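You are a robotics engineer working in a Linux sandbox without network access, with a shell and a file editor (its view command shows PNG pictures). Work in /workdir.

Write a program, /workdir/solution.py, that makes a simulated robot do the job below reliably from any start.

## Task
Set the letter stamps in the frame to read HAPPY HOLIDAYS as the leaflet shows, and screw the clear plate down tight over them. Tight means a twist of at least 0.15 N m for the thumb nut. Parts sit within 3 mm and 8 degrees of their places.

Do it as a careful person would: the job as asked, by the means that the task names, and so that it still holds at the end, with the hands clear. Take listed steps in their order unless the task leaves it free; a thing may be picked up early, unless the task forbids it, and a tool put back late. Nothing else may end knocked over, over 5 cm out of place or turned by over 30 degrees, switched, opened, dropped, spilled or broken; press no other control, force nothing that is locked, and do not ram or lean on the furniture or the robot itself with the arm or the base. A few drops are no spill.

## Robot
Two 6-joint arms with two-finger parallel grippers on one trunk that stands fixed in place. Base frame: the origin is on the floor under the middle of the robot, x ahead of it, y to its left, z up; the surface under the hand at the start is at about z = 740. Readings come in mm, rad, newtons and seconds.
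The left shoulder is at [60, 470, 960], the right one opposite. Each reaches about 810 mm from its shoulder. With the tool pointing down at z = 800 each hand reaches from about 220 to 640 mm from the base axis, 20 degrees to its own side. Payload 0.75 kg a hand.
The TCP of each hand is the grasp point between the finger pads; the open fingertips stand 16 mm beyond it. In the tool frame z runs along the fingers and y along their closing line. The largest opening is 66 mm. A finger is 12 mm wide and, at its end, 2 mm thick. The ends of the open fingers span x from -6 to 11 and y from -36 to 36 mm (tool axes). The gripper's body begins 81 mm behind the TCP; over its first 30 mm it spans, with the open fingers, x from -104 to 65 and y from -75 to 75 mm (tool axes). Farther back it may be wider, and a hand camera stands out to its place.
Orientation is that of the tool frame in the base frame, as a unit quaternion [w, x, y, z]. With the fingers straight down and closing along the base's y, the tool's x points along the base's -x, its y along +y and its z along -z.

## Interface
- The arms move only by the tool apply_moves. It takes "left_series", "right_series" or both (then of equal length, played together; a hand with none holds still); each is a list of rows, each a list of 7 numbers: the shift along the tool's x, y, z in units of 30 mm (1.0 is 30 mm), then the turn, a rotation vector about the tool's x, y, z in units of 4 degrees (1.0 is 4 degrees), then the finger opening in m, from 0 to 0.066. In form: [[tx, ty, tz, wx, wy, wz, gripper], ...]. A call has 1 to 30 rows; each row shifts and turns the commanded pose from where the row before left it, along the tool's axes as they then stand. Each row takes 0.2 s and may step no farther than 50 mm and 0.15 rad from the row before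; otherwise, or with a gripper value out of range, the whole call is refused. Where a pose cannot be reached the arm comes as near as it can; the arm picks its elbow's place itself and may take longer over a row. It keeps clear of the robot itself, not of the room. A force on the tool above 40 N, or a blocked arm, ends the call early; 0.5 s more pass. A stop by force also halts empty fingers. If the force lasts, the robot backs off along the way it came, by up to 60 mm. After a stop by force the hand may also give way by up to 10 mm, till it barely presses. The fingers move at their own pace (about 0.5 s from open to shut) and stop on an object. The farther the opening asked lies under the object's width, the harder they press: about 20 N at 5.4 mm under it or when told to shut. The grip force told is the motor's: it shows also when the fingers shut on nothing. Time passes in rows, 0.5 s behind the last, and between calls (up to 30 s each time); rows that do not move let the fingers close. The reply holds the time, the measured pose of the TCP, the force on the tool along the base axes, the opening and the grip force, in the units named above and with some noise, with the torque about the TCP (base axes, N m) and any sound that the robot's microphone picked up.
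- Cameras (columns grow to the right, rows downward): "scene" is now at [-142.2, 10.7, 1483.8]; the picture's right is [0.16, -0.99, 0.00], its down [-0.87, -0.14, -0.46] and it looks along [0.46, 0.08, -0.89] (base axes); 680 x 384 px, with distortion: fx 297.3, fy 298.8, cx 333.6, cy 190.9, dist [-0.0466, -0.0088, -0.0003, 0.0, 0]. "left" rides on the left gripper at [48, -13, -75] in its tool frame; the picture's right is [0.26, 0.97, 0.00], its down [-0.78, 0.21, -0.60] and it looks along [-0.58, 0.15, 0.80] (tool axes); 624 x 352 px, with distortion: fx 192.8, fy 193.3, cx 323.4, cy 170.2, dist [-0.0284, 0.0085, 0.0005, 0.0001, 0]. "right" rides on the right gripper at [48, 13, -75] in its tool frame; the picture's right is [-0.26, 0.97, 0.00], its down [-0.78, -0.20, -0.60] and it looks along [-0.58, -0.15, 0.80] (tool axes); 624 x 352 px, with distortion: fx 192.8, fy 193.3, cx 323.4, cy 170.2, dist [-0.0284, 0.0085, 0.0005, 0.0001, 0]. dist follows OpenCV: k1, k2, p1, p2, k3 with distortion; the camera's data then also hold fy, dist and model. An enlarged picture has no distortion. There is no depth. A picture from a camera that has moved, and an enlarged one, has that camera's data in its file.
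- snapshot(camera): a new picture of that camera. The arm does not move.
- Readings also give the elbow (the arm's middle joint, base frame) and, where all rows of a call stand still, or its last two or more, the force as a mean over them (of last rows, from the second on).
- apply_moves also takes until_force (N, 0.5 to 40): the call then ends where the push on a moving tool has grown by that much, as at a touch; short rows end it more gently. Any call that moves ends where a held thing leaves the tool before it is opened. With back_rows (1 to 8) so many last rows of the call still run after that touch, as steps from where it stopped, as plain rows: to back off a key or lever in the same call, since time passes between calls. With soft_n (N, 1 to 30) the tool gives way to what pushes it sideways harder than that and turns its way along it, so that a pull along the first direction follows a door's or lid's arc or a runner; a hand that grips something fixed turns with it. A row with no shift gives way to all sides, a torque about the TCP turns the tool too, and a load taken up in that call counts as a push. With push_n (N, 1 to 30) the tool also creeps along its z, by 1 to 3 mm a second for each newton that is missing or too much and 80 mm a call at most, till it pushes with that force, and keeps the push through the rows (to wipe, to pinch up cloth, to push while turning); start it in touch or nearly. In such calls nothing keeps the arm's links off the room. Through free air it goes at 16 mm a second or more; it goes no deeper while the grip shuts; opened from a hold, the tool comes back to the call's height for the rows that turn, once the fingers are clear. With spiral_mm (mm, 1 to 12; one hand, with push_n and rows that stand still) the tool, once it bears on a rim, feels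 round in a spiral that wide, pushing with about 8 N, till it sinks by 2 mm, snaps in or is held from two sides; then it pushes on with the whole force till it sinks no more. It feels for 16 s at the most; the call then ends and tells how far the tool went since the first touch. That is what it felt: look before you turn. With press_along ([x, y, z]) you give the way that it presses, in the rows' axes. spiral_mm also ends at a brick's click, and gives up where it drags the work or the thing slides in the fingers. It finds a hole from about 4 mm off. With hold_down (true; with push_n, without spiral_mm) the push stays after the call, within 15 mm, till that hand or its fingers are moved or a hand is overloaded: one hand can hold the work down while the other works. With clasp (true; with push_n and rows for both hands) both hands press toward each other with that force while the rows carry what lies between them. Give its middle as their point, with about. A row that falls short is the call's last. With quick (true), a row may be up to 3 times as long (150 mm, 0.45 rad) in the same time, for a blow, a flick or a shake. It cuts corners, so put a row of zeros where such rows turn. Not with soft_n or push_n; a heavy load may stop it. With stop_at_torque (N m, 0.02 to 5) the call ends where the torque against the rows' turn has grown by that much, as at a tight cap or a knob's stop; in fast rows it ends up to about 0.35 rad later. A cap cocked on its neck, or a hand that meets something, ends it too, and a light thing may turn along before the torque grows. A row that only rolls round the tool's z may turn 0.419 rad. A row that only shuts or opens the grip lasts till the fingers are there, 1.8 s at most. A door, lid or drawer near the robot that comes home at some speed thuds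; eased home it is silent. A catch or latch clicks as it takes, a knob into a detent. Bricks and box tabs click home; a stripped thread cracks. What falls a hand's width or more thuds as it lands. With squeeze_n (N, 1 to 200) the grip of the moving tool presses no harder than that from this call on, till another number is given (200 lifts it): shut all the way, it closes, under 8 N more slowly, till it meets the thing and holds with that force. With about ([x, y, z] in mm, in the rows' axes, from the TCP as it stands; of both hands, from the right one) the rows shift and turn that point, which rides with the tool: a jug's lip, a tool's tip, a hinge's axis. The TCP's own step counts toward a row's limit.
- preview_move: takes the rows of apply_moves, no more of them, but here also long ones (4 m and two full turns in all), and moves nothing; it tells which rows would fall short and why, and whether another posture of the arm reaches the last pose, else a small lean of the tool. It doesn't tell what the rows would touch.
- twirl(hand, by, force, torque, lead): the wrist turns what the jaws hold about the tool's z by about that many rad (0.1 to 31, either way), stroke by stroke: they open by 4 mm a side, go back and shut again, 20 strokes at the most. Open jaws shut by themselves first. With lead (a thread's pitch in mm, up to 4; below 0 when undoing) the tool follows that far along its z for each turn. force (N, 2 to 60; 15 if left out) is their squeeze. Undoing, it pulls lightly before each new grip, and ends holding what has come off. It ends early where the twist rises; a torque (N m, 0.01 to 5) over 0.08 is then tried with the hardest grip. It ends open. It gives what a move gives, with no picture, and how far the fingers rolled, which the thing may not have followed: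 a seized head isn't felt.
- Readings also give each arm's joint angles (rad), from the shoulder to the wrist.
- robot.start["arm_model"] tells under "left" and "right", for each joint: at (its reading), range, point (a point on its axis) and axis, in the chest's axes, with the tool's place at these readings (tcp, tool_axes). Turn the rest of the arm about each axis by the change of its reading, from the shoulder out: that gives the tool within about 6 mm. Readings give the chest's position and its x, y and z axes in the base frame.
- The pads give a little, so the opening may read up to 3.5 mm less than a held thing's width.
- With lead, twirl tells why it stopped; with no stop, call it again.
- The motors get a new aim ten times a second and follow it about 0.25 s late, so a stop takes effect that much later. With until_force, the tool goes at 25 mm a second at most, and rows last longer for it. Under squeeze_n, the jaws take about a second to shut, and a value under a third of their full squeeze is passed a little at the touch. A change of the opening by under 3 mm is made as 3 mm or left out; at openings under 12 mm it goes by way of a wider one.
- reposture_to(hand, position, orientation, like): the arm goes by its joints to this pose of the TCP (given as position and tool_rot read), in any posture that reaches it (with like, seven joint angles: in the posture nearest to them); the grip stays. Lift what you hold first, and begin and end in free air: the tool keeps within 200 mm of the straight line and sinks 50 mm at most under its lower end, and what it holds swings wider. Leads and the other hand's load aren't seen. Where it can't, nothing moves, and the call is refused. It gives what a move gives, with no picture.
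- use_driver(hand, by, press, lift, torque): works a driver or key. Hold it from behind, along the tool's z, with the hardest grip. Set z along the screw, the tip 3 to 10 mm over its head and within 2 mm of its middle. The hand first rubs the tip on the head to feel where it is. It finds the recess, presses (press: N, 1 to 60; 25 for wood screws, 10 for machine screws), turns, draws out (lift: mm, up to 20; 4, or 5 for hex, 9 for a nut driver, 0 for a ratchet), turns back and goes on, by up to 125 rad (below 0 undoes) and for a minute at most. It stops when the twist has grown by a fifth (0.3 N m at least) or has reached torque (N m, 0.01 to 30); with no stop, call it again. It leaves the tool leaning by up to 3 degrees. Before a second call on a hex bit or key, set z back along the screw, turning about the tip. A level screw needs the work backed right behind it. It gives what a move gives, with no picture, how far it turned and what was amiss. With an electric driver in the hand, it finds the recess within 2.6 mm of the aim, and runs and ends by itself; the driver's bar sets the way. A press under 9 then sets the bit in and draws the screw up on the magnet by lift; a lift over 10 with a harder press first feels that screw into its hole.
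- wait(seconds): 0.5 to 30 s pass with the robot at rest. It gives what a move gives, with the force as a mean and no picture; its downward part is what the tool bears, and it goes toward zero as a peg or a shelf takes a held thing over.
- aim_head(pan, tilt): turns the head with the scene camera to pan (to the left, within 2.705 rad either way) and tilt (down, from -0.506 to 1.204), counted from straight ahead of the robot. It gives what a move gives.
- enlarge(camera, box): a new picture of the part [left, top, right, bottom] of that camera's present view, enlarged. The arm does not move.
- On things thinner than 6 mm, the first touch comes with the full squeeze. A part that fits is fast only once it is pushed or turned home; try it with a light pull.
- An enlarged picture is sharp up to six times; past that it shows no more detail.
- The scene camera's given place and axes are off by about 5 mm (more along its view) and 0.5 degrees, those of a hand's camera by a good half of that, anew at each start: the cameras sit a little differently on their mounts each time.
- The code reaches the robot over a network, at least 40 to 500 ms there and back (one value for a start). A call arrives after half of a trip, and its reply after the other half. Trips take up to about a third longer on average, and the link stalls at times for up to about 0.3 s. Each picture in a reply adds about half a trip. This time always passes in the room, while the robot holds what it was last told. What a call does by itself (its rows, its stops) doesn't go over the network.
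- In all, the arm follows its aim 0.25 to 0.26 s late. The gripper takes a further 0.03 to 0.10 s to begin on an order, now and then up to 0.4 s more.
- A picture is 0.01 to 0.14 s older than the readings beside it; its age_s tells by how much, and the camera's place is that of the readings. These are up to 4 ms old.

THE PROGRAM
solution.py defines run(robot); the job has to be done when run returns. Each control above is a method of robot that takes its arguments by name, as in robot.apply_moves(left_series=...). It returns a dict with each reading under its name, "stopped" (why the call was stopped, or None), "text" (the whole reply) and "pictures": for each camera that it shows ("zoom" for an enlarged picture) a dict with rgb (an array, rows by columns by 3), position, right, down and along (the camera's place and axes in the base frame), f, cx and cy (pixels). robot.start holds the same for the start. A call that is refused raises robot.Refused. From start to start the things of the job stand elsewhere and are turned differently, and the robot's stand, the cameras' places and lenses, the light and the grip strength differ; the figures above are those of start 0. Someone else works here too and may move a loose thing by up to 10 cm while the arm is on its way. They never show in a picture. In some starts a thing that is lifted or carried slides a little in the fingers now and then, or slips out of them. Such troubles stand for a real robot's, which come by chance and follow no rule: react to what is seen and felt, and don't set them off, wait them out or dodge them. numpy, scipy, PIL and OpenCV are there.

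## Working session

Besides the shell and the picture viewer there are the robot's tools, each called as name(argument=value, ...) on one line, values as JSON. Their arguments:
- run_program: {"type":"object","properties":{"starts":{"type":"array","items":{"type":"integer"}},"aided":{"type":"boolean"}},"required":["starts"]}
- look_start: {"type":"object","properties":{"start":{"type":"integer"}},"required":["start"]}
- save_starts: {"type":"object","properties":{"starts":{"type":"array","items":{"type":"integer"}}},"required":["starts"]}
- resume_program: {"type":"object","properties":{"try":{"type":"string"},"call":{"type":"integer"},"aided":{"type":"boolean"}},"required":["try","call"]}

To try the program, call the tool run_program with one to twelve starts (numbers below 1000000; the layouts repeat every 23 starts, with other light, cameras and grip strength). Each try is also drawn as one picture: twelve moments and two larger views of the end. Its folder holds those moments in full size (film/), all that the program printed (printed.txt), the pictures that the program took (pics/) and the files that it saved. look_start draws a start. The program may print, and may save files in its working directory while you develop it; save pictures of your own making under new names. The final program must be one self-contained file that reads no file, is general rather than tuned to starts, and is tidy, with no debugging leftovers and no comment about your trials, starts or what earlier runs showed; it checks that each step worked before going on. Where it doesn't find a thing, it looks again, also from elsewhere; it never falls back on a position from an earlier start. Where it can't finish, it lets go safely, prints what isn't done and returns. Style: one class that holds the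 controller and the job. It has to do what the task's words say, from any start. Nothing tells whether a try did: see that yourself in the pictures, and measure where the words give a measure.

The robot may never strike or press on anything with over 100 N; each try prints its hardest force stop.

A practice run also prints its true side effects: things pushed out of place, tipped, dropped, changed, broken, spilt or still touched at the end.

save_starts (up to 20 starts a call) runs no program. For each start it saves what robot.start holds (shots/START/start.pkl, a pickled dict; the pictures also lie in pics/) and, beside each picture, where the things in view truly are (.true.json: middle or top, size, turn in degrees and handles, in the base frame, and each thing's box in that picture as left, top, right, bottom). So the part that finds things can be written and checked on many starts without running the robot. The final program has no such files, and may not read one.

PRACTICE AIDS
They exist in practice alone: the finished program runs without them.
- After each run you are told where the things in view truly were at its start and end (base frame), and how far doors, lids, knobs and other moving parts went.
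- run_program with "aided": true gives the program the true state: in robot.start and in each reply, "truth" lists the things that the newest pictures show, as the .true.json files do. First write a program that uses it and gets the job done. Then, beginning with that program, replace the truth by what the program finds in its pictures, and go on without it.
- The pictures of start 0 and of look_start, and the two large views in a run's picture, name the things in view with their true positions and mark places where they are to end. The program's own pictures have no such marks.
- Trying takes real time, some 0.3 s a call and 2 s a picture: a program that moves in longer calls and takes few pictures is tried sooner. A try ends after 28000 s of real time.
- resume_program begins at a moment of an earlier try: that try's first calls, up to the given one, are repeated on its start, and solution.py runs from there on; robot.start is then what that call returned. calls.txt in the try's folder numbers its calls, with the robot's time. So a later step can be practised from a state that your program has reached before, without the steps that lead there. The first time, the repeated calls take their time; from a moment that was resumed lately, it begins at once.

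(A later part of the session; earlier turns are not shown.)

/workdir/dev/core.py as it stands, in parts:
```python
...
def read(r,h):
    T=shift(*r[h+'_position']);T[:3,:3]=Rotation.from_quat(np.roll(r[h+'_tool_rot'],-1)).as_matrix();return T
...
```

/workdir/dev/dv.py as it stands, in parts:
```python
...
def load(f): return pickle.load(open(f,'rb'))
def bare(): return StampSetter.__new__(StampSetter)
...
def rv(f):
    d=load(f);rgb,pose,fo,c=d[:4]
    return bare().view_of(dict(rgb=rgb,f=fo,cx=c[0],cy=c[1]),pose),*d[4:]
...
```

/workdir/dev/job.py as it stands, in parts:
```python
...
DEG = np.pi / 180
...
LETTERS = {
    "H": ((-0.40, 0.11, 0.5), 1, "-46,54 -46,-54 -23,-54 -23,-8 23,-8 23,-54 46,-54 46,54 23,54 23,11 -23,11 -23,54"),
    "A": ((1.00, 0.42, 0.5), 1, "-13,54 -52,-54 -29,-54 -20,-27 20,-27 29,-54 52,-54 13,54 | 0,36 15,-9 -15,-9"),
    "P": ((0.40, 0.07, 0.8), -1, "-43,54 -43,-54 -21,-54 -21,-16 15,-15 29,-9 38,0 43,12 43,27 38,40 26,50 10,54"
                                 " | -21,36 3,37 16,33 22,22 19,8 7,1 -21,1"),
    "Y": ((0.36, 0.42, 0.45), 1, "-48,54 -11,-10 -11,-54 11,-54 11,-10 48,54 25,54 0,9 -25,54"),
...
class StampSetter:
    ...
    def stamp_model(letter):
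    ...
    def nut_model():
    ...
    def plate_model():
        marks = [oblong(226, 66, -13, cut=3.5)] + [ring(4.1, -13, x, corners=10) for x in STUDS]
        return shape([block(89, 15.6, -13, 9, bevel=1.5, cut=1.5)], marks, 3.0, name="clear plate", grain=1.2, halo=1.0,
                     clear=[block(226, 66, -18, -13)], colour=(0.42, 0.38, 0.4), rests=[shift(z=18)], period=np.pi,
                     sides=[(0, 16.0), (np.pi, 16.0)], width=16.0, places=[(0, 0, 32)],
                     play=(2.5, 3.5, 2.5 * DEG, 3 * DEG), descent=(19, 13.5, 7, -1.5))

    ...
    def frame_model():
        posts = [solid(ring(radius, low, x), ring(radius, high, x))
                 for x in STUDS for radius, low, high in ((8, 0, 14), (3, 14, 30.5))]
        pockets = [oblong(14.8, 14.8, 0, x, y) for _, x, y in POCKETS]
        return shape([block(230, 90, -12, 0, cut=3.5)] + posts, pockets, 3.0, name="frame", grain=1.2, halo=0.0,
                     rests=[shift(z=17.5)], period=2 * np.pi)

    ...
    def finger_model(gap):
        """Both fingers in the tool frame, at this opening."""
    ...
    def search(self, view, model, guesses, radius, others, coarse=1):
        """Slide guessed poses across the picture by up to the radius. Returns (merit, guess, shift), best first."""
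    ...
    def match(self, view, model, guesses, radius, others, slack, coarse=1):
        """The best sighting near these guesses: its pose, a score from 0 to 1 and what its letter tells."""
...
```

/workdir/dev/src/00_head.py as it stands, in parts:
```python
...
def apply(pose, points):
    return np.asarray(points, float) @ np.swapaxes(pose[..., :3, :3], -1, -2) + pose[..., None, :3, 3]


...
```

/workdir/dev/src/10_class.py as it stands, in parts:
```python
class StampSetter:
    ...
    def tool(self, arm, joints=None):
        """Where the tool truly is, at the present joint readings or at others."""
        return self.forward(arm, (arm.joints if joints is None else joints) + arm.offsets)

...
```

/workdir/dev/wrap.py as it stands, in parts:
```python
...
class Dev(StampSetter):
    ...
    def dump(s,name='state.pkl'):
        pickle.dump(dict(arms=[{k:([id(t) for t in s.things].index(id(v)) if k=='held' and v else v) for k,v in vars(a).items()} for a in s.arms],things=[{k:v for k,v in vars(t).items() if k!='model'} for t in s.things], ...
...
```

```bash
cd /workdir; cat > dev/pairs.py <<'E'
from dv import *
import re
S=bare()
def models():
    m={f'stamp {k}':S.stamp_model(k) for k in LETTERS};m.update({'frame':S.frame_model(),'clear plate':S.plate_model(),'thumb nut':S.nut_model()});return m
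def pairs(prefix):
    out=[]
    for d in sorted(glob.glob(f'/workdir/runs/{prefix}*')):
        L=open(d+'/log.txt').read().split('\n');by={}
        for l in L:
            if l[:1]=='[': by.setdefault(l.split()[0],[]).append(l)
        for c,ls in by.items():
            g=[i for i,l in enumerate(ls) if 'grip True' in l];f=[l for l in ls if re.search(r'  m\d+ frame',l)]
            if not g or not f: continue
            st=[l for l in ls[:g[0]] if re.search(r'  m\d+ ',l)][0]
            if 'TRUE' not in st or 'TRUE' not in f[0]: continue
            T=[np.array(eval(re.search(r'TRUE (\[.*?\])',l)[1])) for l in(st,f[0])]
            out.append(Bag(run=d,call=int(c[1:]),n1=re.search(r'  m(\d+)',st)[1],n2=re.search(r'  m(\d+)',f[0])[1],true=T[0]-T[1],ts=T[0],tf=T[1]))
    return out
def solve(p,M):
    v,name,g,rad,sl,oth,*gaps=rv(f'{p.run}/ov/{p.n1}.pkl');tool=oth[-1][1];fing=[Bag(model=S.finger_model(min(gaps)),pose=tool)];v.fingers=fing
    if not name.startswith('stamp'): return None
    r=S.match(v,M[name],g,rad,fing,sl)
    _,_,_,_,_,g2,rad2,sl2,oth2,*_=load(f'{p.run}/ov/{p.n2}.pkl');o=[Bag(model=M[n],pose=q) for n,q in oth2 if n in M]+fing
    f=S.match(v,M['frame'],g2,rad2,o,sl2)
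    if r.score<.3 or f.score<.3: return None
    return Bag(**vars(p),name=name,tool=tool,cam=v.pose,stamp=r.pose,frame=f.pose,score=r.score,fscore=f.score,guess=g[0])
if __name__=='__main__':
    M=models();R=[r for p in pairs(sys.argv[1]) if (r:=solve(p,M))];pickle.dump(R,open('/workdir/dev/pairs.pkl','wb'));print(len(R))
E
cd dev; time python3 pairs.py 026_start; cat > pairs2.py <<'E'
from dv import *
R=load('pairs.pkl')
for r in R:
    e=(apply(r.stamp,[0,0,-8])[0]-apply(r.frame,[0,0,6.5])[0])-r.true
    x=r.cam[:3,3]-r.stamp[:3,3];x[2]=0;u=r.tool[:3,0].copy();u[2]=0;u/=norm(u);B=np.array([u,np.cross([0,0,1],u),[0,0,1]])
    r.e=B@e;r.lean=np.arcsin(r.tool[2,0]*-1)/DEG;r.es=B@(apply(r.stamp,[0,0,-8])[0]-r.ts);r.ef=B@(apply(r.frame,[0,0,6.5])[0]-r.tf)
    r.tilt=B@r.stamp[:3,2]/DEG;r.dt=B@(r.stamp[:3,2]-r.guess[:3,2])/DEG
def show(k,rs):
    if len(rs)>3: E=np.array([r.e for r in rs]);print(f'{k:12}',len(rs),'mean',E.mean(0),'sd',E.std(0),'| stamp',np.mean([r.es for r in rs],0),'frame',np.mean([r.ef for r in rs],0),'dtilt sd',np.std([r.dt for r in rs],0)[:2])
show('all',R)
for k in sorted({r.run for r in R}): show(k[-7:],[r for r in R if r.run==k])
for k in sorted({r.name for r in R}): show(k,[r for r in R if r.name==k])
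for k in range(-60,60,10): show(str(k),[r for r in R if abs(r.lean-k)<5])
E
python3 pairs2.py
```

```text
308
all          308 mean [-1.04  0.18 -0.78] sd [3.2  0.62 0.85] | stamp [-1.   -1.56 -0.72] frame [ 0.04 -1.74  0.06] dtilt sd [1.26 0.59]
start10      28 mean [ 0.21  0.32 -0.57] sd [0.69 0.56 0.76] | stamp [-2.54 -0.77 -1.09] frame [-2.75 -1.09 -0.52] dtilt sd [0.87 0.49]
start11      30 mean [ 0.26  0.22 -0.31] sd [0.73 0.55 0.59] | stamp [-1.69 -2.6  -0.87] frame [-1.95 -2.81 -0.56] dtilt sd [1.04 0.78]
_start2      42 mean [-0.68  0.07 -0.62] sd [1.04 0.72 0.56] | stamp [-2.05 -1.13 -0.77] frame [-1.37 -1.19 -0.15] dtilt sd [1.56 0.52]
_start3      26 mean [ 0.11  0.2  -0.53] sd [0.49 0.4  0.61] | stamp [ 0.06 -1.24 -0.19] frame [-0.05 -1.44  0.34] dtilt sd [0.83 0.41]
_start5      12 mean [-0.29 -0.18 -1.14] sd [0.58 0.7  0.57] | stamp [-0.09  0.18 -0.99] frame [0.21 0.36 0.15] dtilt sd [0.88 0.35]
_start6      38 mean [-0.14  0.04 -0.88] sd [0.69 0.46 0.64] | stamp [ 0.13  1.9  -0.12] frame [0.26 1.86 0.76] dtilt sd [1.34 0.56]
_start7      42 mean [-1.29  0.32 -1.37] sd [2.   0.74 1.54] | stamp [-1.31  0.11 -1.32] frame [-0.03 -0.21  0.05] dtilt sd [1.82 0.79]
_start8      44 mean [-5.35  0.2  -0.86] sd [6.46 0.65 0.57] | stamp [-1.35 -2.33  0.43] frame [ 4.01 -2.53  1.29] dtilt sd [1.01 0.56]
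_start9      46 mean [-0.25  0.24 -0.7 ] sd [0.58 0.52 0.5 ] | stamp [ 0.17 -6.04 -1.64] frame [ 0.42 -6.28 -0.94] dtilt sd [0.98 0.45]
stamp A      32 mean [ 0.01  0.18 -0.77] sd [0.55 0.39 0.52] | stamp [ 0.94 -1.06 -0.78] frame [ 0.93 -1.24 -0.01] dtilt sd [0.75 0.52]
stamp D      28 mean [-0.3   0.04 -0.55] sd [1.06 0.53 0.86] | stamp [-0.24 -0.1  -0.3 ] frame [ 0.06 -0.13  0.25] dtilt sd [1.8  0.52]
stamp H      36 mean [ 0.17 -0.31 -0.67] sd [0.64 0.64 0.56] | stamp [ 0.04 -0.3  -0.42] frame [-0.13  0.    0.25] dtilt sd [0.46 0.35]
stamp I      18 mean [-0.32 -0.17 -1.12] sd [0.34 0.37 0.4 ] | stamp [-1.94 -2.42 -1.12] frame [-1.63 -2.25 -0.  ] dtilt sd [0.56 0.23]
stamp L      36 mean [-1.57  0.31 -1.44] sd [2.01 0.83 1.66] | stamp [-3.54 -1.87 -1.28] frame [-1.96 -2.18  0.16] dtilt sd [2.06 0.85]
stamp O      28 mean [-0.28  0.34 -0.69] sd [0.78 0.55 0.57] | stamp [ 0.5   0.89 -0.34] frame [0.78 0.55 0.35] dtilt sd [1.19 0.55]
stamp P      60 mean [-0.14  0.33 -0.51] sd [0.67 0.52 0.61] | stamp [-1.01 -3.78 -0.84] frame [-0.87 -4.11 -0.33] dtilt sd [1.3  0.63]
stamp S      34 mean [-6.87  0.53 -0.74] sd [6.66 0.49 0.55] | stamp [-2.14 -3.11 -0.19] frame [ 4.74 -3.64  0.55] dtilt sd [0.84 0.57]
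stamp Y      36 mean [-0.21  0.15 -0.8 ] sd [0.68 0.55 0.59] | stamp [-1.47 -0.38 -1.15] frame [-1.25 -0.53 -0.35] dtilt sd [0.98 0.55]
-30          5 mean [-3.29  1.48 -0.41] sd [1.22 0.64 1.31] | stamp [-5.2   0.61 -0.07] frame [-1.91 -0.87  0.34] dtilt sd [3.28 1.03]
-20          17 mean [-3.09  0.37 -2.29] sd [2.01 0.6  1.91] | stamp [-2.62  1.45 -2.16] frame [0.48 1.08 0.13] dtilt sd [2.17 1.01]
-10          15 mean [-4.12  0.43 -0.51] sd [6.28 0.47 0.47] | stamp [-0.03 -0.33 -0.11] frame [ 4.1  -0.76  0.39] dtilt sd [0.89 0.62]
0            234 mean [-0.66  0.13 -0.66] sd [3.06 0.57 0.64] | stamp [-0.94 -1.87 -0.57] frame [-0.28 -2.    0.09] dtilt sd [0.93 0.52]
10           9 mean [-0.91  0.27 -0.85] sd [0.38 0.63 0.37] | stamp [-0.74 -6.84 -2.13] frame [ 0.17 -7.12 -1.28] dtilt sd [1.08 0.38]
20           5 mean [-1.12 -0.48 -1.49] sd [0.56 0.39 0.42] | stamp [ 0.59 -2.74 -2.07] frame [ 1.7  -2.26 -0.58] dtilt sd [1.2  0.68]
30           11 mean [-0.78  0.01 -1.15] sd [0.64 0.81 0.37] | stamp [-1.76 -0.9  -1.04] frame [-0.98 -0.91  0.11] dtilt sd [2.14 0.45]
40           11 mean [-1.    0.45 -0.71] sd [0.53 0.52 0.28] | stamp [ 0.94  1.81 -0.78] frame [ 1.93  1.37 -0.07] dtilt sd [1.04 0.66]
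real	0m34.218s
user	0m30.503s
sys	0m1.509s
```

```bash
cd /workdir; ls; wc -l dev/src/*.py; cat tools/sub.py; cat dev/sol_dev.py
```

```text
dev
pics
runs
shots
solution.py
start0
tools
view
  172 dev/src/00_head.py
  286 dev/src/10_class.py
   83 dev/src/20_models.py
  242 dev/src/30_vision.py
  279 dev/src/40_survey.py
  135 dev/src/50_plan.py
  302 dev/src/60_handle.py
   69 dev/src/70_job.py
 1568 total
import glob
def sub(old,new,count=1):
    hits=[p for p in sorted(glob.glob('/workdir/dev/src/*.py')) if old in open(p).read()]
    assert len(hits)==1,(len(hits),old[:80])
    s=open(hits[0]).read();assert count==0 or s.count(old)==count,(s.count(old),old[:80])
    open(hits[0],'w').write(s.replace(old,new))
def method(name,new):
    """replace a whole method (with decorator) by new text"""
    import re
    for p in sorted(glob.glob('/workdir/dev/src/*.py')):
        s=open(p).read();m=re.search(r'(    @staticmethod\n)?    def '+name+r'\(.*?\n(?=\n    (def |@|# -)|\n*\Z|\n\ndef )',s,re.S)
        if m:
            new=new.strip('\n');s=s[:m.start()]+(new+'\n' if new else '')+s[m.end()+(0 if new else 1):];open(p,'w').write(s);return
    raise KeyError(name)
def build(): open('/workdir/dev/job.py','w').write(''.join(open(p).read() for p in sorted(glob.glob('/workdir/dev/src/*.py'))))
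import sys; sys.path.insert(0,'/workdir/dev')
from wrap import *
def run(robot):
    S=Dev(robot,6000)
    S.do_job()
    S.dump()
```

```bash
cd /workdir; cat dev/src/00_head.py dev/src/10_class.py
```

```text
"""Set letter stamps to HAPPY HOLIDAYS in their frame and screw the clear plate down over them.

Lengths are in mm and angles in rad; a pose is a 4 x 4 matrix in the base frame.
"""
from contextlib import suppress
from types import SimpleNamespace as Bag

import cv2
import numpy as np
from numpy.linalg import inv, norm
from scipy.optimize import least_squares
from scipy.spatial import ConvexHull
from scipy.spatial.transform import Rotation

DEG = np.pi / 180
TABLE, TABLE_SIDE, TABLE_END = 740.0, 690.0, 900.0

# Head colour (log red/green, log yellow/blue, brightness against the table), ink (1 white, -1 black)
# and outline (tenths of a mm) of each letter.
LETTERS = {
    "H": ((-0.40, 0.11, 0.5), 1, "-46,54 -46,-54 -23,-54 -23,-8 23,-8 23,-54 46,-54 46,54 23,54 23,11 -23,11 -23,54"),
    "A": ((1.00, 0.42, 0.5), 1, "-13,54 -52,-54 -29,-54 -20,-27 20,-27 29,-54 52,-54 13,54 | 0,36 15,-9 -15,-9"),
    "P": ((0.40, 0.07, 0.8), -1, "-43,54 -43,-54 -21,-54 -21,-16 15,-15 29,-9 38,0 43,12 43,27 38,40 26,50 10,54"
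                                 " | -21,36 3,37 16,33 22,22 19,8 7,1 -21,1"),
    "Y": ((0.36, 0.42, 0.45), 1, "-48,54 -11,-10 -11,-54 11,-54 11,-10 48,54 25,54 0,9 -25,54"),
    "O": ((0.58, 0.75, 0.7), 1, "0,55 24,51 42,38 51,20 54,0 51,-20 42,-38 24,-51 0,-55 -24,-51 -42,-38 -51,-20 -54,0"
                                " -51,20 -42,38 -24,51 | 0,37 17,32 27,21 31,0 27,-21 17,-32 0,-37 -17,-32 -27,-21"
                                " -31,0 -27,21 -17,32"),
    "L": ((0.34, -0.30, 0.7), 1, "-40,54 -40,-54 40,-54 40,-36 -17,-36 -17,54"),
    "I": ((0.24, 0.98, 0.8), -1, "-11,54 -11,-54 11,-54 11,54"),
    "D": ((-0.17, -0.42, 0.6), 1, "-47,54 -47,-54 4,-54 30,-44 42,-28 48,-4 45,20 37,36 24,47 5,54"
                                  " | -25,36 -3,36 16,27 25,6 23,-15 14,-29 -3,-36 -25,-36"),
    "S": ((-0.37, -0.14, 0.8), -1, "-22,51 -36,42 -41,23 -34,5 18,-12 24,-23 16,-36 -6,-38 -19,-34 -25,-23 -45,-26"
                                   " -35,-45 -16,-53 10,-54 30,-49 42,-37 45,-20 35,0 -14,15 -21,27 -1,39 15,35 21,26"
                                   " 42,29 32,47 4,55"),
}
POCKETS = [(letter, (i - (len(word) - 1) / 2) * 21.0, y)
           for word, y in (("HAPPY", 20.0), ("HOLIDAYS", -20.0)) for i, letter in enumerate(word)]
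STUDS = (-100.0, 100.0)

# Joints from the waist to the wrist's roll: the range that is used, and how far their readings are off as a rule.
JOINT_LOW = np.array([-2.0, -2.9, 0.24, -1.7, 0.16, -2.95])
JOINT_HIGH = np.array([2.0, -0.175, 2.8, 1.7, 2.1, 2.95])
JOINT_ERROR = np.array([0.8, 0.5, 0.6, 2.5, 1.5, 0.8]) * DEG
FOLDED = np.array([0.1, -1.7, 1.9, 0.0, 1.37, 0.0])

# How far a command has to lead each joint, and how sure that is before it is learnt. The rows are for sag and for
# friction, and for the growth of each with the load.
DRAG = np.array([[0, -24, -7, 0, 0, 0], [3, 21, 8, 3.5, 4, 3.5], [0, -25, -8, 10, -6, 0], [0, 18, 4, 0, 0, 0]]) / 1000
DRAG_DOUBT = np.array([[1, 5, 5, 2, 2, 1], [1, 4, 3, 2, 2, 1], [0, 8, 8, 4, 4, 0], [0, 8, 5, 0, 0, 0]]) / 1000

# How far a fitted pose may stray from its guess, as shifts and turns in the base axes.
LEVEL = np.array([10, 10, 0.3, 0.001, 0.001, 0.2])
FLAT = np.array([10, 10, 4, 0.004, 0.004, 0.2])
RESTING = np.array([10, 10, 5, 0.05, 0.05, 0.2])
FREE = np.array([10, 10, 10, 0.1, 0.1, 0.2])

# The map of heights: its corner, its cell, the robot's stand, and the room beside the table, which the hands keep out of.
MAP_CORNER, MAP_CELL, MAP_SHAPE = np.array([0.0, -900.0]), 1.5, (700, 1200)
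STAND_FRONT, STAND_TOP = 190.0, 845.0
ROOM_START, ROOM_SIDE, ROOM_TOP = 470.0, 635.0, 1300.0

# Where the frame is worked on, in reach of both hands from straight above, and where parts are set down on their way.
WORK_PLACE = np.array([340.0, 45.0])
STOP_PLACES = np.array([(250, 0), (420, 70), (420, 0), (340, 260), (340, -200)])
ASIDE_PLACES = np.array([(300, 330), (300, -280)])
SEEK_PLACES = np.array([(x, y) for x in (320, 580) for y in (-420, -140, 140, 420)])
HOVER = 35.0
STEEPEST = 56 * DEG
REGRASP_COST = 5.0

# The height of a nut that is run down on the plate, the twist in N m that makes it tight, and the wrist's own friction.
NUT_HOME = 786.7
TIGHT, WRIST_FRICTION = 0.15, 0.06


def shift(x=0.0, y=0.0, z=0.0):
    x, y, z = np.broadcast_arrays(x, y, z)
    pose = np.tile(np.eye(4), x.shape + (1, 1))
    pose[..., 0, 3], pose[..., 1, 3], pose[..., 2, 3] = x, y, z
    return pose


def turn(axis, angle):
    i, j = {"x": (1, 2), "y": (2, 0), "z": (0, 1)}[axis]
    pose = np.tile(np.eye(4), np.shape(angle) + (1, 1))
    pose[..., i, i] = pose[..., j, j] = np.cos(angle)
    pose[..., j, i], pose[..., i, j] = np.sin(angle), -np.sin(angle)
    return pose


def from_vector(vector):
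    """The pose of a shift and a rotation vector."""
    pose = shift(*vector[:3])
    pose[:3, :3] = Rotation.from_rotvec(vector[3:]).as_matrix()
    return pose


def to_vector(pose):
    return np.concatenate([pose[..., :3, 3], Rotation.from_matrix(pose[..., :3, :3]).as_rotvec()], -1)


def apply(pose, points):
    return np.asarray(points, float) @ np.swapaxes(pose[..., :3, :3], -1, -2) + pose[..., None, :3, 3]


def heading(pose):
    return np.arctan2(pose[..., 1, 0], pose[..., 0, 0])


def apart(a, b):
    """The distance and the angle between two poses."""
    vector = to_vector(inv(a) @ b)
    return norm(vector[..., :3], axis=-1), norm(vector[..., 3:], axis=-1)


def wrap(angle, period=2 * np.pi):
    return (angle + period / 2) % period - period / 2


def ring(radius, z, x=0.0, corners=16):
    angles = np.arange(corners) * 2 * np.pi / corners
    return np.c_[x + radius * np.cos(angles), radius * np.sin(angles), np.full(corners, z)]


def oblong(length, width, z, x=0.0, y=0.0, cut=0.0):
    corners = [(1, 1), (-1, 1), (-1, -1), (1, -1)]
    cuts = [[(0, cut), (cut, 0)][::a * b] if cut else [(0, 0)] for a, b in corners]
    return np.array([(x + a * (length / 2 - u), y + b * (width / 2 - v), z)
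                     for (a, b), pairs in zip(corners, cuts) for u, v in pairs])


def solid(*rings, crease=0.5):
    """A convex body. Edges flatter than the crease (a cosine) show only on its silhouette."""
    points = np.vstack(rings)
    hull = ConvexHull(points)
    normals = hull.equations[:, :3]
    edges = [(*points[np.delete(hull.simplices[i], k)], normals[i], normals[j], normals[i] @ normals[j] < crease)
             for i, neighbours in enumerate(hull.neighbors) for k, j in enumerate(neighbours)
             if i < j and normals[i] @ normals[j] < 0.9999]
    triangles = points[hull.simplices]
    areas = norm(np.cross(triangles[:, 1] - triangles[:, 0], triangles[:, 2] - triangles[:, 0]), axis=1)
    mixes = np.array([(4, 1, 1), (1, 4, 1), (1, 1, 4), (3, 3, 1), (3, 1, 3), (1, 3, 3)])
    skin = (mixes / mixes.sum(1, keepdims=True) @ triangles[areas > 0.2 * areas.max()]).reshape(-1, 3)
    return Bag(points=points, planes=np.unique(hull.equations.round(5), axis=0), edges=edges, skin=skin)


def block(length, width, low, high, x=0.0, y=0.0, cut=0.0, bevel=0.0):
    levels = [(low, bevel), (low + bevel, 0), (high - bevel, 0), (high, bevel)] if bevel else [(low, 0), (high, 0)]
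    return solid(*[oblong(length - 2 * inset, width - 2 * inset, z, x, y, cut) for z, inset in levels])


def shape(solids, marks, spacing, **traits):
    """Bodies and the outlines marked on them, with all their edges sampled for matching against pictures."""
    edges = [edge for body in solids for edge in body.edges]
    for mark in marks:
        normal = np.cross(mark - mark.mean(0), np.roll(mark, -1, 0) - mark.mean(0)).sum(0)
        normal *= np.sign(normal[2]) / norm(normal)
        edges += [(a, b, normal, normal, True) for a, b in zip(mark, np.roll(mark, -1, 0))]
    samples = []
    for a, b, left, right, sharp in edges:
        length = norm(b - a)
        count = int(length / spacing + 0.6)
        samples += [(a + (b - a) * (k + 0.7) / (count + 0.4), (b - a) / length, left, right, sharp)
                    for k in range(count)]
    points, tangents, left, right, sharp = map(np.array, zip(*samples))
    bulk = traits.pop("bulk", solids + traits.pop("clear", []))
    corners = np.vstack([body.points for body in bulk])
    return Bag(solids=solids, bulk=bulk, corners=corners, radius=norm(corners, axis=1).max(), points=points,
               tangents=tangents, left=left, right=right, sharp=sharp, **{"colour": None, "glyph": None, **traits})


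class StampSetter:
    """The controller of both arms, and the job."""

    def __init__(self, robot):
        self.robot = robot
        self.reply = robot.start
        self.arms = [self.make_arm("left", 1), self.make_arm("right", -1)]
        self.frame, self.rack, self.tray, self.leaflet, self.plate = map(self.make_thing, (
            self.frame_model(), self.rack_model(), self.tray_model(), self.leaflet_model(), self.plate_model()))
        self.stamps = [self.make_thing(self.stamp_model(letter)) for letter, _, _ in POCKETS]
        self.nuts = [self.make_thing(model) for model in [self.nut_model()] * len(STUDS)]
        self.parts = [self.plate] + self.stamps + self.nuts
        self.fixtures = [self.frame, self.rack, self.tray, self.leaflet]
        self.things = self.fixtures + self.parts
        self.head = self.head_error = np.eye(4)
        self.twists, self.bumps = {}, 0

    @staticmethod
    def make_thing(model):
        """pose is None while the thing is lost, last its pose before that; seat is its pose in the frame once it is set.

        misses counts the close looks in a row that did not find it; votes tell for each quarter turn how its letter reads.
        """
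        return Bag(model=model, pose=None, seat=None, last=None, misses=0, votes=np.zeros(4))

    @staticmethod
    def lose(thing):
        if thing.pose is not None:
            thing.last, thing.pose, thing.seat = thing.pose, None, None

    def make_arm(self, name, side):
        start = self.robot.start
        chain = start["arm_model"][name]
        shoulder, elbow, wrist = (np.array(chain["point"][i]) for i in (1, 3, 5))
        arm = Bag(name=name, side=side, shoulder=shift(*shoulder + start["chest position"]), offsets=np.zeros(6),
                  links=(norm(elbow - shoulder), norm(wrist - elbow), norm(chain["tcp"] - wrist)),
                  drag=DRAG, doubt=np.diag(DRAG_DOUBT.ravel() ** 2), gap=66.0, held=None, grip=None, parked=False,
                  cast=None)
        arm.joints = arm.command = self.inverse(arm, self.reading(arm))
        arm.mount = arm.told_mount = inv(self.reading(arm)) @ self.camera_pose(start["pictures"][name])
        return arm

    @staticmethod
    def check(condition, trouble):
        if not condition:
            raise RuntimeError(trouble)

    # ---------------------------------------------------------------- the arms

    def reading(self, arm):
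        pose = shift(*self.reply[arm.name + "_position"])
        pose[:3, :3] = Rotation.from_quat(np.roll(self.reply[arm.name + "_tool_rot"], -1)).as_matrix()
        return pose

    @staticmethod
    def forward(arm, joints):
        waist, lift, elbow, twist, pitch, roll = np.moveaxis(joints, -1, 0)
        upper, fore, hand = arm.links
        return (arm.shoulder @ turn("z", waist) @ turn("y", lift) @ shift(upper) @ turn("y", elbow) @ shift(fore)
                @ turn("x", twist) @ turn("y", pitch) @ turn("x", roll) @ shift(hand) @ turn("y", np.pi / 2))

    @staticmethod
    def inverse(arm, pose, straightest=0.0):
        """The joints for a tool pose, elbow up. Out of reach, the tool keeps its height and its axes and falls short."""
        upper, fore, hand = arm.links
        pose = inv(arm.shoulder) @ pose @ turn("y", -np.pi / 2)
        x, y, z = np.moveaxis(pose[..., :3, 3] - hand * pose[..., :3, 0], -1, 0)
        elbow = np.arccos(np.clip((x * x + y * y + z * z - upper ** 2 - fore ** 2) / (2 * upper * fore), -1, np.cos(straightest)))
        along, across = upper + fore * np.cos(elbow), fore * np.sin(elbow)
        waist, lift = np.arctan2(y, x), -np.arcsin(np.clip(z / np.hypot(along, across), -1, 1)) - np.arctan2(across, along)
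        rest = turn("y", -lift - elbow) @ turn("z", -waist) @ pose
        return np.stack([waist, lift, elbow, np.arctan2(rest[..., 1, 0], -rest[..., 2, 0]),
                         np.arccos(np.clip(rest[..., 0, 0], -1, 1)), np.arctan2(rest[..., 0, 1], rest[..., 0, 2])], -1)

    def tool(self, arm, joints=None):
        """Where the tool truly is, at the present joint readings or at others."""
        return self.forward(arm, (arm.joints if joints is None else joints) + arm.offsets)

    def solve(self, arm, pose):
        """The joint readings that truly bring the tool to a pose."""
        return self.inverse(arm, pose, JOINT_LOW[2] - 0.055 + arm.offsets[2]) - arm.offsets

    @staticmethod
    def within(joints, grace=0.0):
        return ((joints > JOINT_LOW - grace) & (joints < JOINT_HIGH + grace)).all(-1)

    def take_reply(self, reply):
        self.reply = reply
        for arm in self.arms:
            arm.joints = self.inverse(arm, self.reading(arm))
            if arm.held and self.gap(arm) < arm.held.model.width - 6:
                self.lose(arm.held)
                arm.held = None
            elif arm.held:
                arm.held.pose = self.tool(arm) @ arm.grip

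    def gap(self, arm):
        return self.reply[arm.name + "_finger_gap"]

    @staticmethod
    def drag_terms(joints, ways):
        """What the rows of an arm's drag count for in these postures, with the joints sliding these ways."""
        _, lift, elbow, twist, pitch, _ = np.moveaxis(joints, -1, 0)
        fore = np.cos(lift + elbow)
        hand = fore * np.cos(pitch) - np.sin(lift + elbow) * np.sin(pitch) * np.cos(twist)
        loads = np.stack([0 * lift, 0.61 * np.cos(lift) + 0.6 * fore + 0.18 * hand - 1, fore + 0.3 * hand - 0.9,
                          fore * np.sin(twist) * np.sin(pitch), hand, 0 * lift], -1)
        return np.stack(np.broadcast_arrays(1, ways, loads, ways * loads), -2)

    def lead(self, arm, joints, ways=0):
        """The commands that slide the joints these ways to a posture, or hold them there."""
        return joints + (arm.drag * self.drag_terms(joints, ways)).sum(-2)

    def slopes(self, arm):
        """How the fingertips shift and turn, in the base axes, for a turn of each joint."""
        tools = self.tool(arm, arm.joints + 1e-4 * np.eye(7, 6, -1))
        return np.c_[(tools[1:] - tools[0])[:, :3] @ [0, 0, 25, 1], to_vector(tools[1:] @ inv(tools[0]))[:, 3:]].T / 1e-4

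    def learn_drag(self, arm, goal, ways):
        """A Kalman step on where a move through free air has ended. A wild miss counts for little."""
        slopes = self.slopes(arm)
        miss = slopes @ (goal - arm.joints)
        effect = slopes @ np.hstack([np.diag(row) for row in self.drag_terms(goal, ways)])
        idle = slopes * (1 - abs(ways)) * DRAG[1] / 2
        noise = np.diag(np.array([0.7, 0.7, 1.2, 0.004, 0.004, 0.004]) ** 2) + idle @ idle.T
        spread = effect @ arm.doubt @ effect.T
        wild = max(1, miss @ inv(spread + noise) @ miss / 10)
        gain = arm.doubt @ effect.T @ inv(spread + noise * wild ** 2)
        arm.drag = arm.drag + (gain @ miss).reshape(4, 6)
        arm.doubt = arm.doubt - gain @ effect @ arm.doubt + np.diag(DRAG_DOUBT.ravel() ** 2) / 400

    def anchor(self, arm):
        """Make the robot's commanded pose a known one that holds the arm where it is."""
        arm.command = self.lead(arm, arm.joints)
        pose = self.forward(arm, arm.command)
        self.take_reply(self.robot.reposture_to(
            hand=arm.name, position=pose[:3, 3].tolist(), like=list(self.reply[arm.name + "_joint angles"]),
            orientation=np.roll(Rotation.from_matrix(pose[:3, :3]).as_quat(), 1).tolist()))

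    def send(self, arm, commands):
        """Play joint commands as rows."""
        poses = [self.forward(arm, arm.command)]
        for a, b in zip([arm.command, *commands], commands):
            distance, angle = apart(self.forward(arm, a), self.forward(arm, b))
            count = int(max(distance / 42, angle / 0.13)) + 1
            poses += list(self.forward(arm, np.linspace(a, b, count + 1)[1:]))
        steps = to_vector(inv(poses[:-1]) @ np.array(poses[1:])) / np.repeat([30, 4 * DEG], 3)
        rows = np.c_[steps, np.full(len(steps), arm.gap / 1000)].tolist()
        arm.command, arm.parked, held = commands[-1], False, arm.held
        for first in range(0, len(rows), 30):
            self.take_reply(self.robot.apply_moves(**{arm.name + "_series": rows[first:first + 30]}))
            trouble = "it slipped out of the fingers" if arm.held is not held else self.reply["stopped"]
            self.bumps += bool(self.reply["stopped"])
            if trouble:
                self.anchor(arm)
            self.check(not trouble, trouble)

    def drive(self, arm, path, free=True):
        """Follow joint waypoints, leading each joint by its drag. A move through free air teaches the drag."""
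        path = np.clip(np.atleast_2d(path), JOINT_LOW - 0.06, JOINT_HIGH + [0.06, 0.015, 0.06, 0.06, 0.06, 0.06])
        ways = np.clip(np.diff([arm.joints, *path], axis=0) / [0.0006, 0.001, 0.0015, 0.0015, 0.0015, 0.0015], -1, 1)
        leading = self.lead(arm, path, ways)
        self.send(arm, [*leading, leading[-1], self.lead(arm, path[-1])])
        if free:
            self.learn_drag(arm, path[-1], ways[-1])

    def glide(self, arm, pose, step=8.0, free=True):
        """Take the tool straight to a pose, in steps of this length."""
        here = self.tool(arm)
        change = to_vector(inv(here) @ pose)
        count = int(max(norm(change[:3]) / step, norm(change[3:]) / (step / 100))) + 1
        poses = np.array([here @ from_vector(change * k / count) for k in range(1, count + 1)])
        self.drive(arm, arm.joints + wrap(self.solve(arm, poses) - arm.joints), free)

    def settle(self, arm, pose, across, twist=0.8 * DEG):
        """Correct the tool in free air, with the least turn of the joints, till it stands at a pose or nearly."""
        tolerance = np.array([across, across, 2.5 * across, 0.9 * DEG, 0.9 * DEG, twist])
        for tries in range(5):
            tool = self.tool(arm)
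            miss = np.r_[(pose - tool)[:3] @ [0, 0, 25, 1], to_vector(pose @ inv(tool))[3:]] / tolerance
            if max(norm(miss[:3]), norm(miss[3:])) < 1 + 0.15 * tries:
                break
            slopes = self.slopes(arm) / tolerance[:, None]
            self.drive(arm, arm.joints + np.linalg.solve(slopes.T @ slopes + np.eye(6) / 0.02 ** 2, slopes.T @ miss))

    def roll(self, arm, angle, step, **limit):
        """Turn the wrist alone, in rows of this angle. True if the limit has stopped it; the arm then has to be anchored."""
        count = int(abs(angle) / step) + 1
        rows = [[0, 0, 0, 0, 0, angle / count / (4 * DEG), arm.gap / 1000]] * count
        arm.command = arm.command + [0, 0, 0, 0, 0, angle]
        for first in range(0, count, 30):
            self.take_reply(self.robot.apply_moves(**{arm.name + "_series": rows[first:first + 30]}, **limit))
            if self.reply["stopped"]:
                return True
        return False

    def twist(self, arm):
        """The torque with which the wrist turns forward what it holds."""
        return -self.reading(arm)[:3, 2] @ self.reply[arm.name + "_wrist_torque"] - WRIST_FRICTION

    def set_gap(self, arm, gap):
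        """Open or shut the fingers. Returns the gap that they reach."""
        arm.gap = gap
        self.send(arm, [arm.command])
        return self.gap(arm)

    def travel(self, arm, pose):
        """Go to a pose over everything in the way, with the other arm out of the way."""
        for other in self.arms:
            if other is not arm:
                self.park(other)
        self.swing(arm, pose)

    def swing(self, arm, pose):
        """Go to a pose by the joints. The arm stays folded while it points past the side of the table."""
        stations = [arm.joints, self.solve(arm, pose)]
        outward = [joints[0] * arm.side > 0.7 for joints in stations]
        if outward[0] != outward[1]:
            stations.insert(1, FOLDED * [arm.side, 1, 1, 1, 1, 0] + np.mean(stations, 0) * [0, 0, 0, 0, 0, 1])
        counts = (abs(np.diff(stations, axis=0)) / [0.06, 0.06, 0.08, 0.1, 0.1, 0.11]).max(1).astype(int) + 2
        poses = self.tool(arm, np.vstack([stations[0], *(np.linspace(a, b, count)[1:]
                                                         for a, b, count in zip(stations, stations[1:], counts))]))
        ground = self.ground(arm.held)
        room = self.headroom(ground.wide, poses, self.hand_points(arm.gap))
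        if arm.held:
            room = np.minimum(room, self.headroom(ground.wide, poses @ arm.grip, arm.held.model.corners))
        rise = 18 - room.min()
        if rise > 4 and apart(poses[0], pose)[0] > 15:
            slope = shift(z=np.linspace(0, min(rise, 150), int(min(rise, 150) / 15) + 2)[:, None])
            poses = np.vstack([slope[1:, 0] @ poses[0], slope[-1] @ poses[1:], slope[-2::-1, 0] @ pose])
        else:
            poses = poses[1:]
        self.drive(arm, self.solve(arm, poses))

    def park(self, arm):
        """Take the hand aside, out of the head camera's view and out of the other arm's way."""
        if not arm.parked:
            pose = shift(150, 700 * arm.side, 1030) @ turn("z", arm.side * np.pi / 4) @ turn("y", np.pi)
            self.swing(arm, pose)
            arm.parked = True

    # ---------------------------------------------------------------- room to move in

    @staticmethod
    def cells(points):
        return np.clip(np.round((points[..., :2] - MAP_CORNER) / MAP_CELL).astype(int), 0, np.array(MAP_SHAPE) - 1)

    def heights(self, things):
        """A map of how high these things, the robot's stand and the furniture around the table rise."""
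        heights = np.full(MAP_SHAPE, TABLE, np.float32)
        (front, right), (side, left), (end, _) = self.cells(np.array([(STAND_FRONT, -ROOM_SIDE), (ROOM_START, ROOM_SIDE), (TABLE_END, 0)]))
        heights[:front] = STAND_TOP
        heights[side:, :right] = heights[side:, left:] = heights[end:] = ROOM_TOP
        bodies = [apply(thing.pose, body.points) for thing in things if thing.pose is not None for body in thing.model.bulk]
        for points in sorted(bodies, key=lambda points: points[:, 2].max()):
            cv2.fillConvexPoly(heights, cv2.convexHull(np.int32(self.cells(points)[:, ::-1])), points[:, 2].max())
        return heights

    def ground(self, but=None):
        """The heights of all things but one and what is set in it, grown by a tight and by a wide margin."""
        heights = self.heights([thing for thing in self.things
                                if thing is not but and (but is not self.frame or thing.seat is None)])
        return Bag(heights=heights, tight=cv2.dilate(heights, np.ones((3, 3))),
                   wide=cv2.dilate(heights, cv2.getStructuringElement(cv2.MORPH_ELLIPSE, (13, 13))))

    def headroom(self, heights, poses, points):
        """For each pose, how far the lowest of these points on it stays above a map of heights."""
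        world = apply(poses, points)
        cells = self.cells(world)
        return (world[..., 2] - heights[cells[..., 0], cells[..., 1]]).min(-1)

    @staticmethod
    def finger_points(gap):
        back = np.array([0, 3, 6, 10, 15, 22, 30, 40, 52, 66, 82])[:, None, None]
        tips = np.array([(-1.6, 1.6, 16.5), (3.2, 1.6, 16.7), (8.1, 1.6, 16.9), (-1.6, 0, 16.5), (8.1, 0, 16.9)])
        slopes = np.array([(-0.37, 0.44, -1), (-0.1, 0.44, -1), (0.19, 0.44, -1), (-0.37, 0.1, -1), (0.19, 0.1, -1)])
        points = (tips + back * slopes).reshape(-1, 3) + np.multiply.outer(gap, [[0, 0.5, 0]])
        return np.concatenate([points, points * [1, -1, 1]], -2)

    @staticmethod
    def body_points():
        return np.array([(x, y, z) for x in np.linspace(-104, 65, 9) for y in np.linspace(-75, 75, 9)
                         for z in (-81, -111, -150) if z == -81 or x in (-104, 65)])

    def hand_points(self, gap):
        return np.vstack([self.finger_points(gap), self.body_points()])
```

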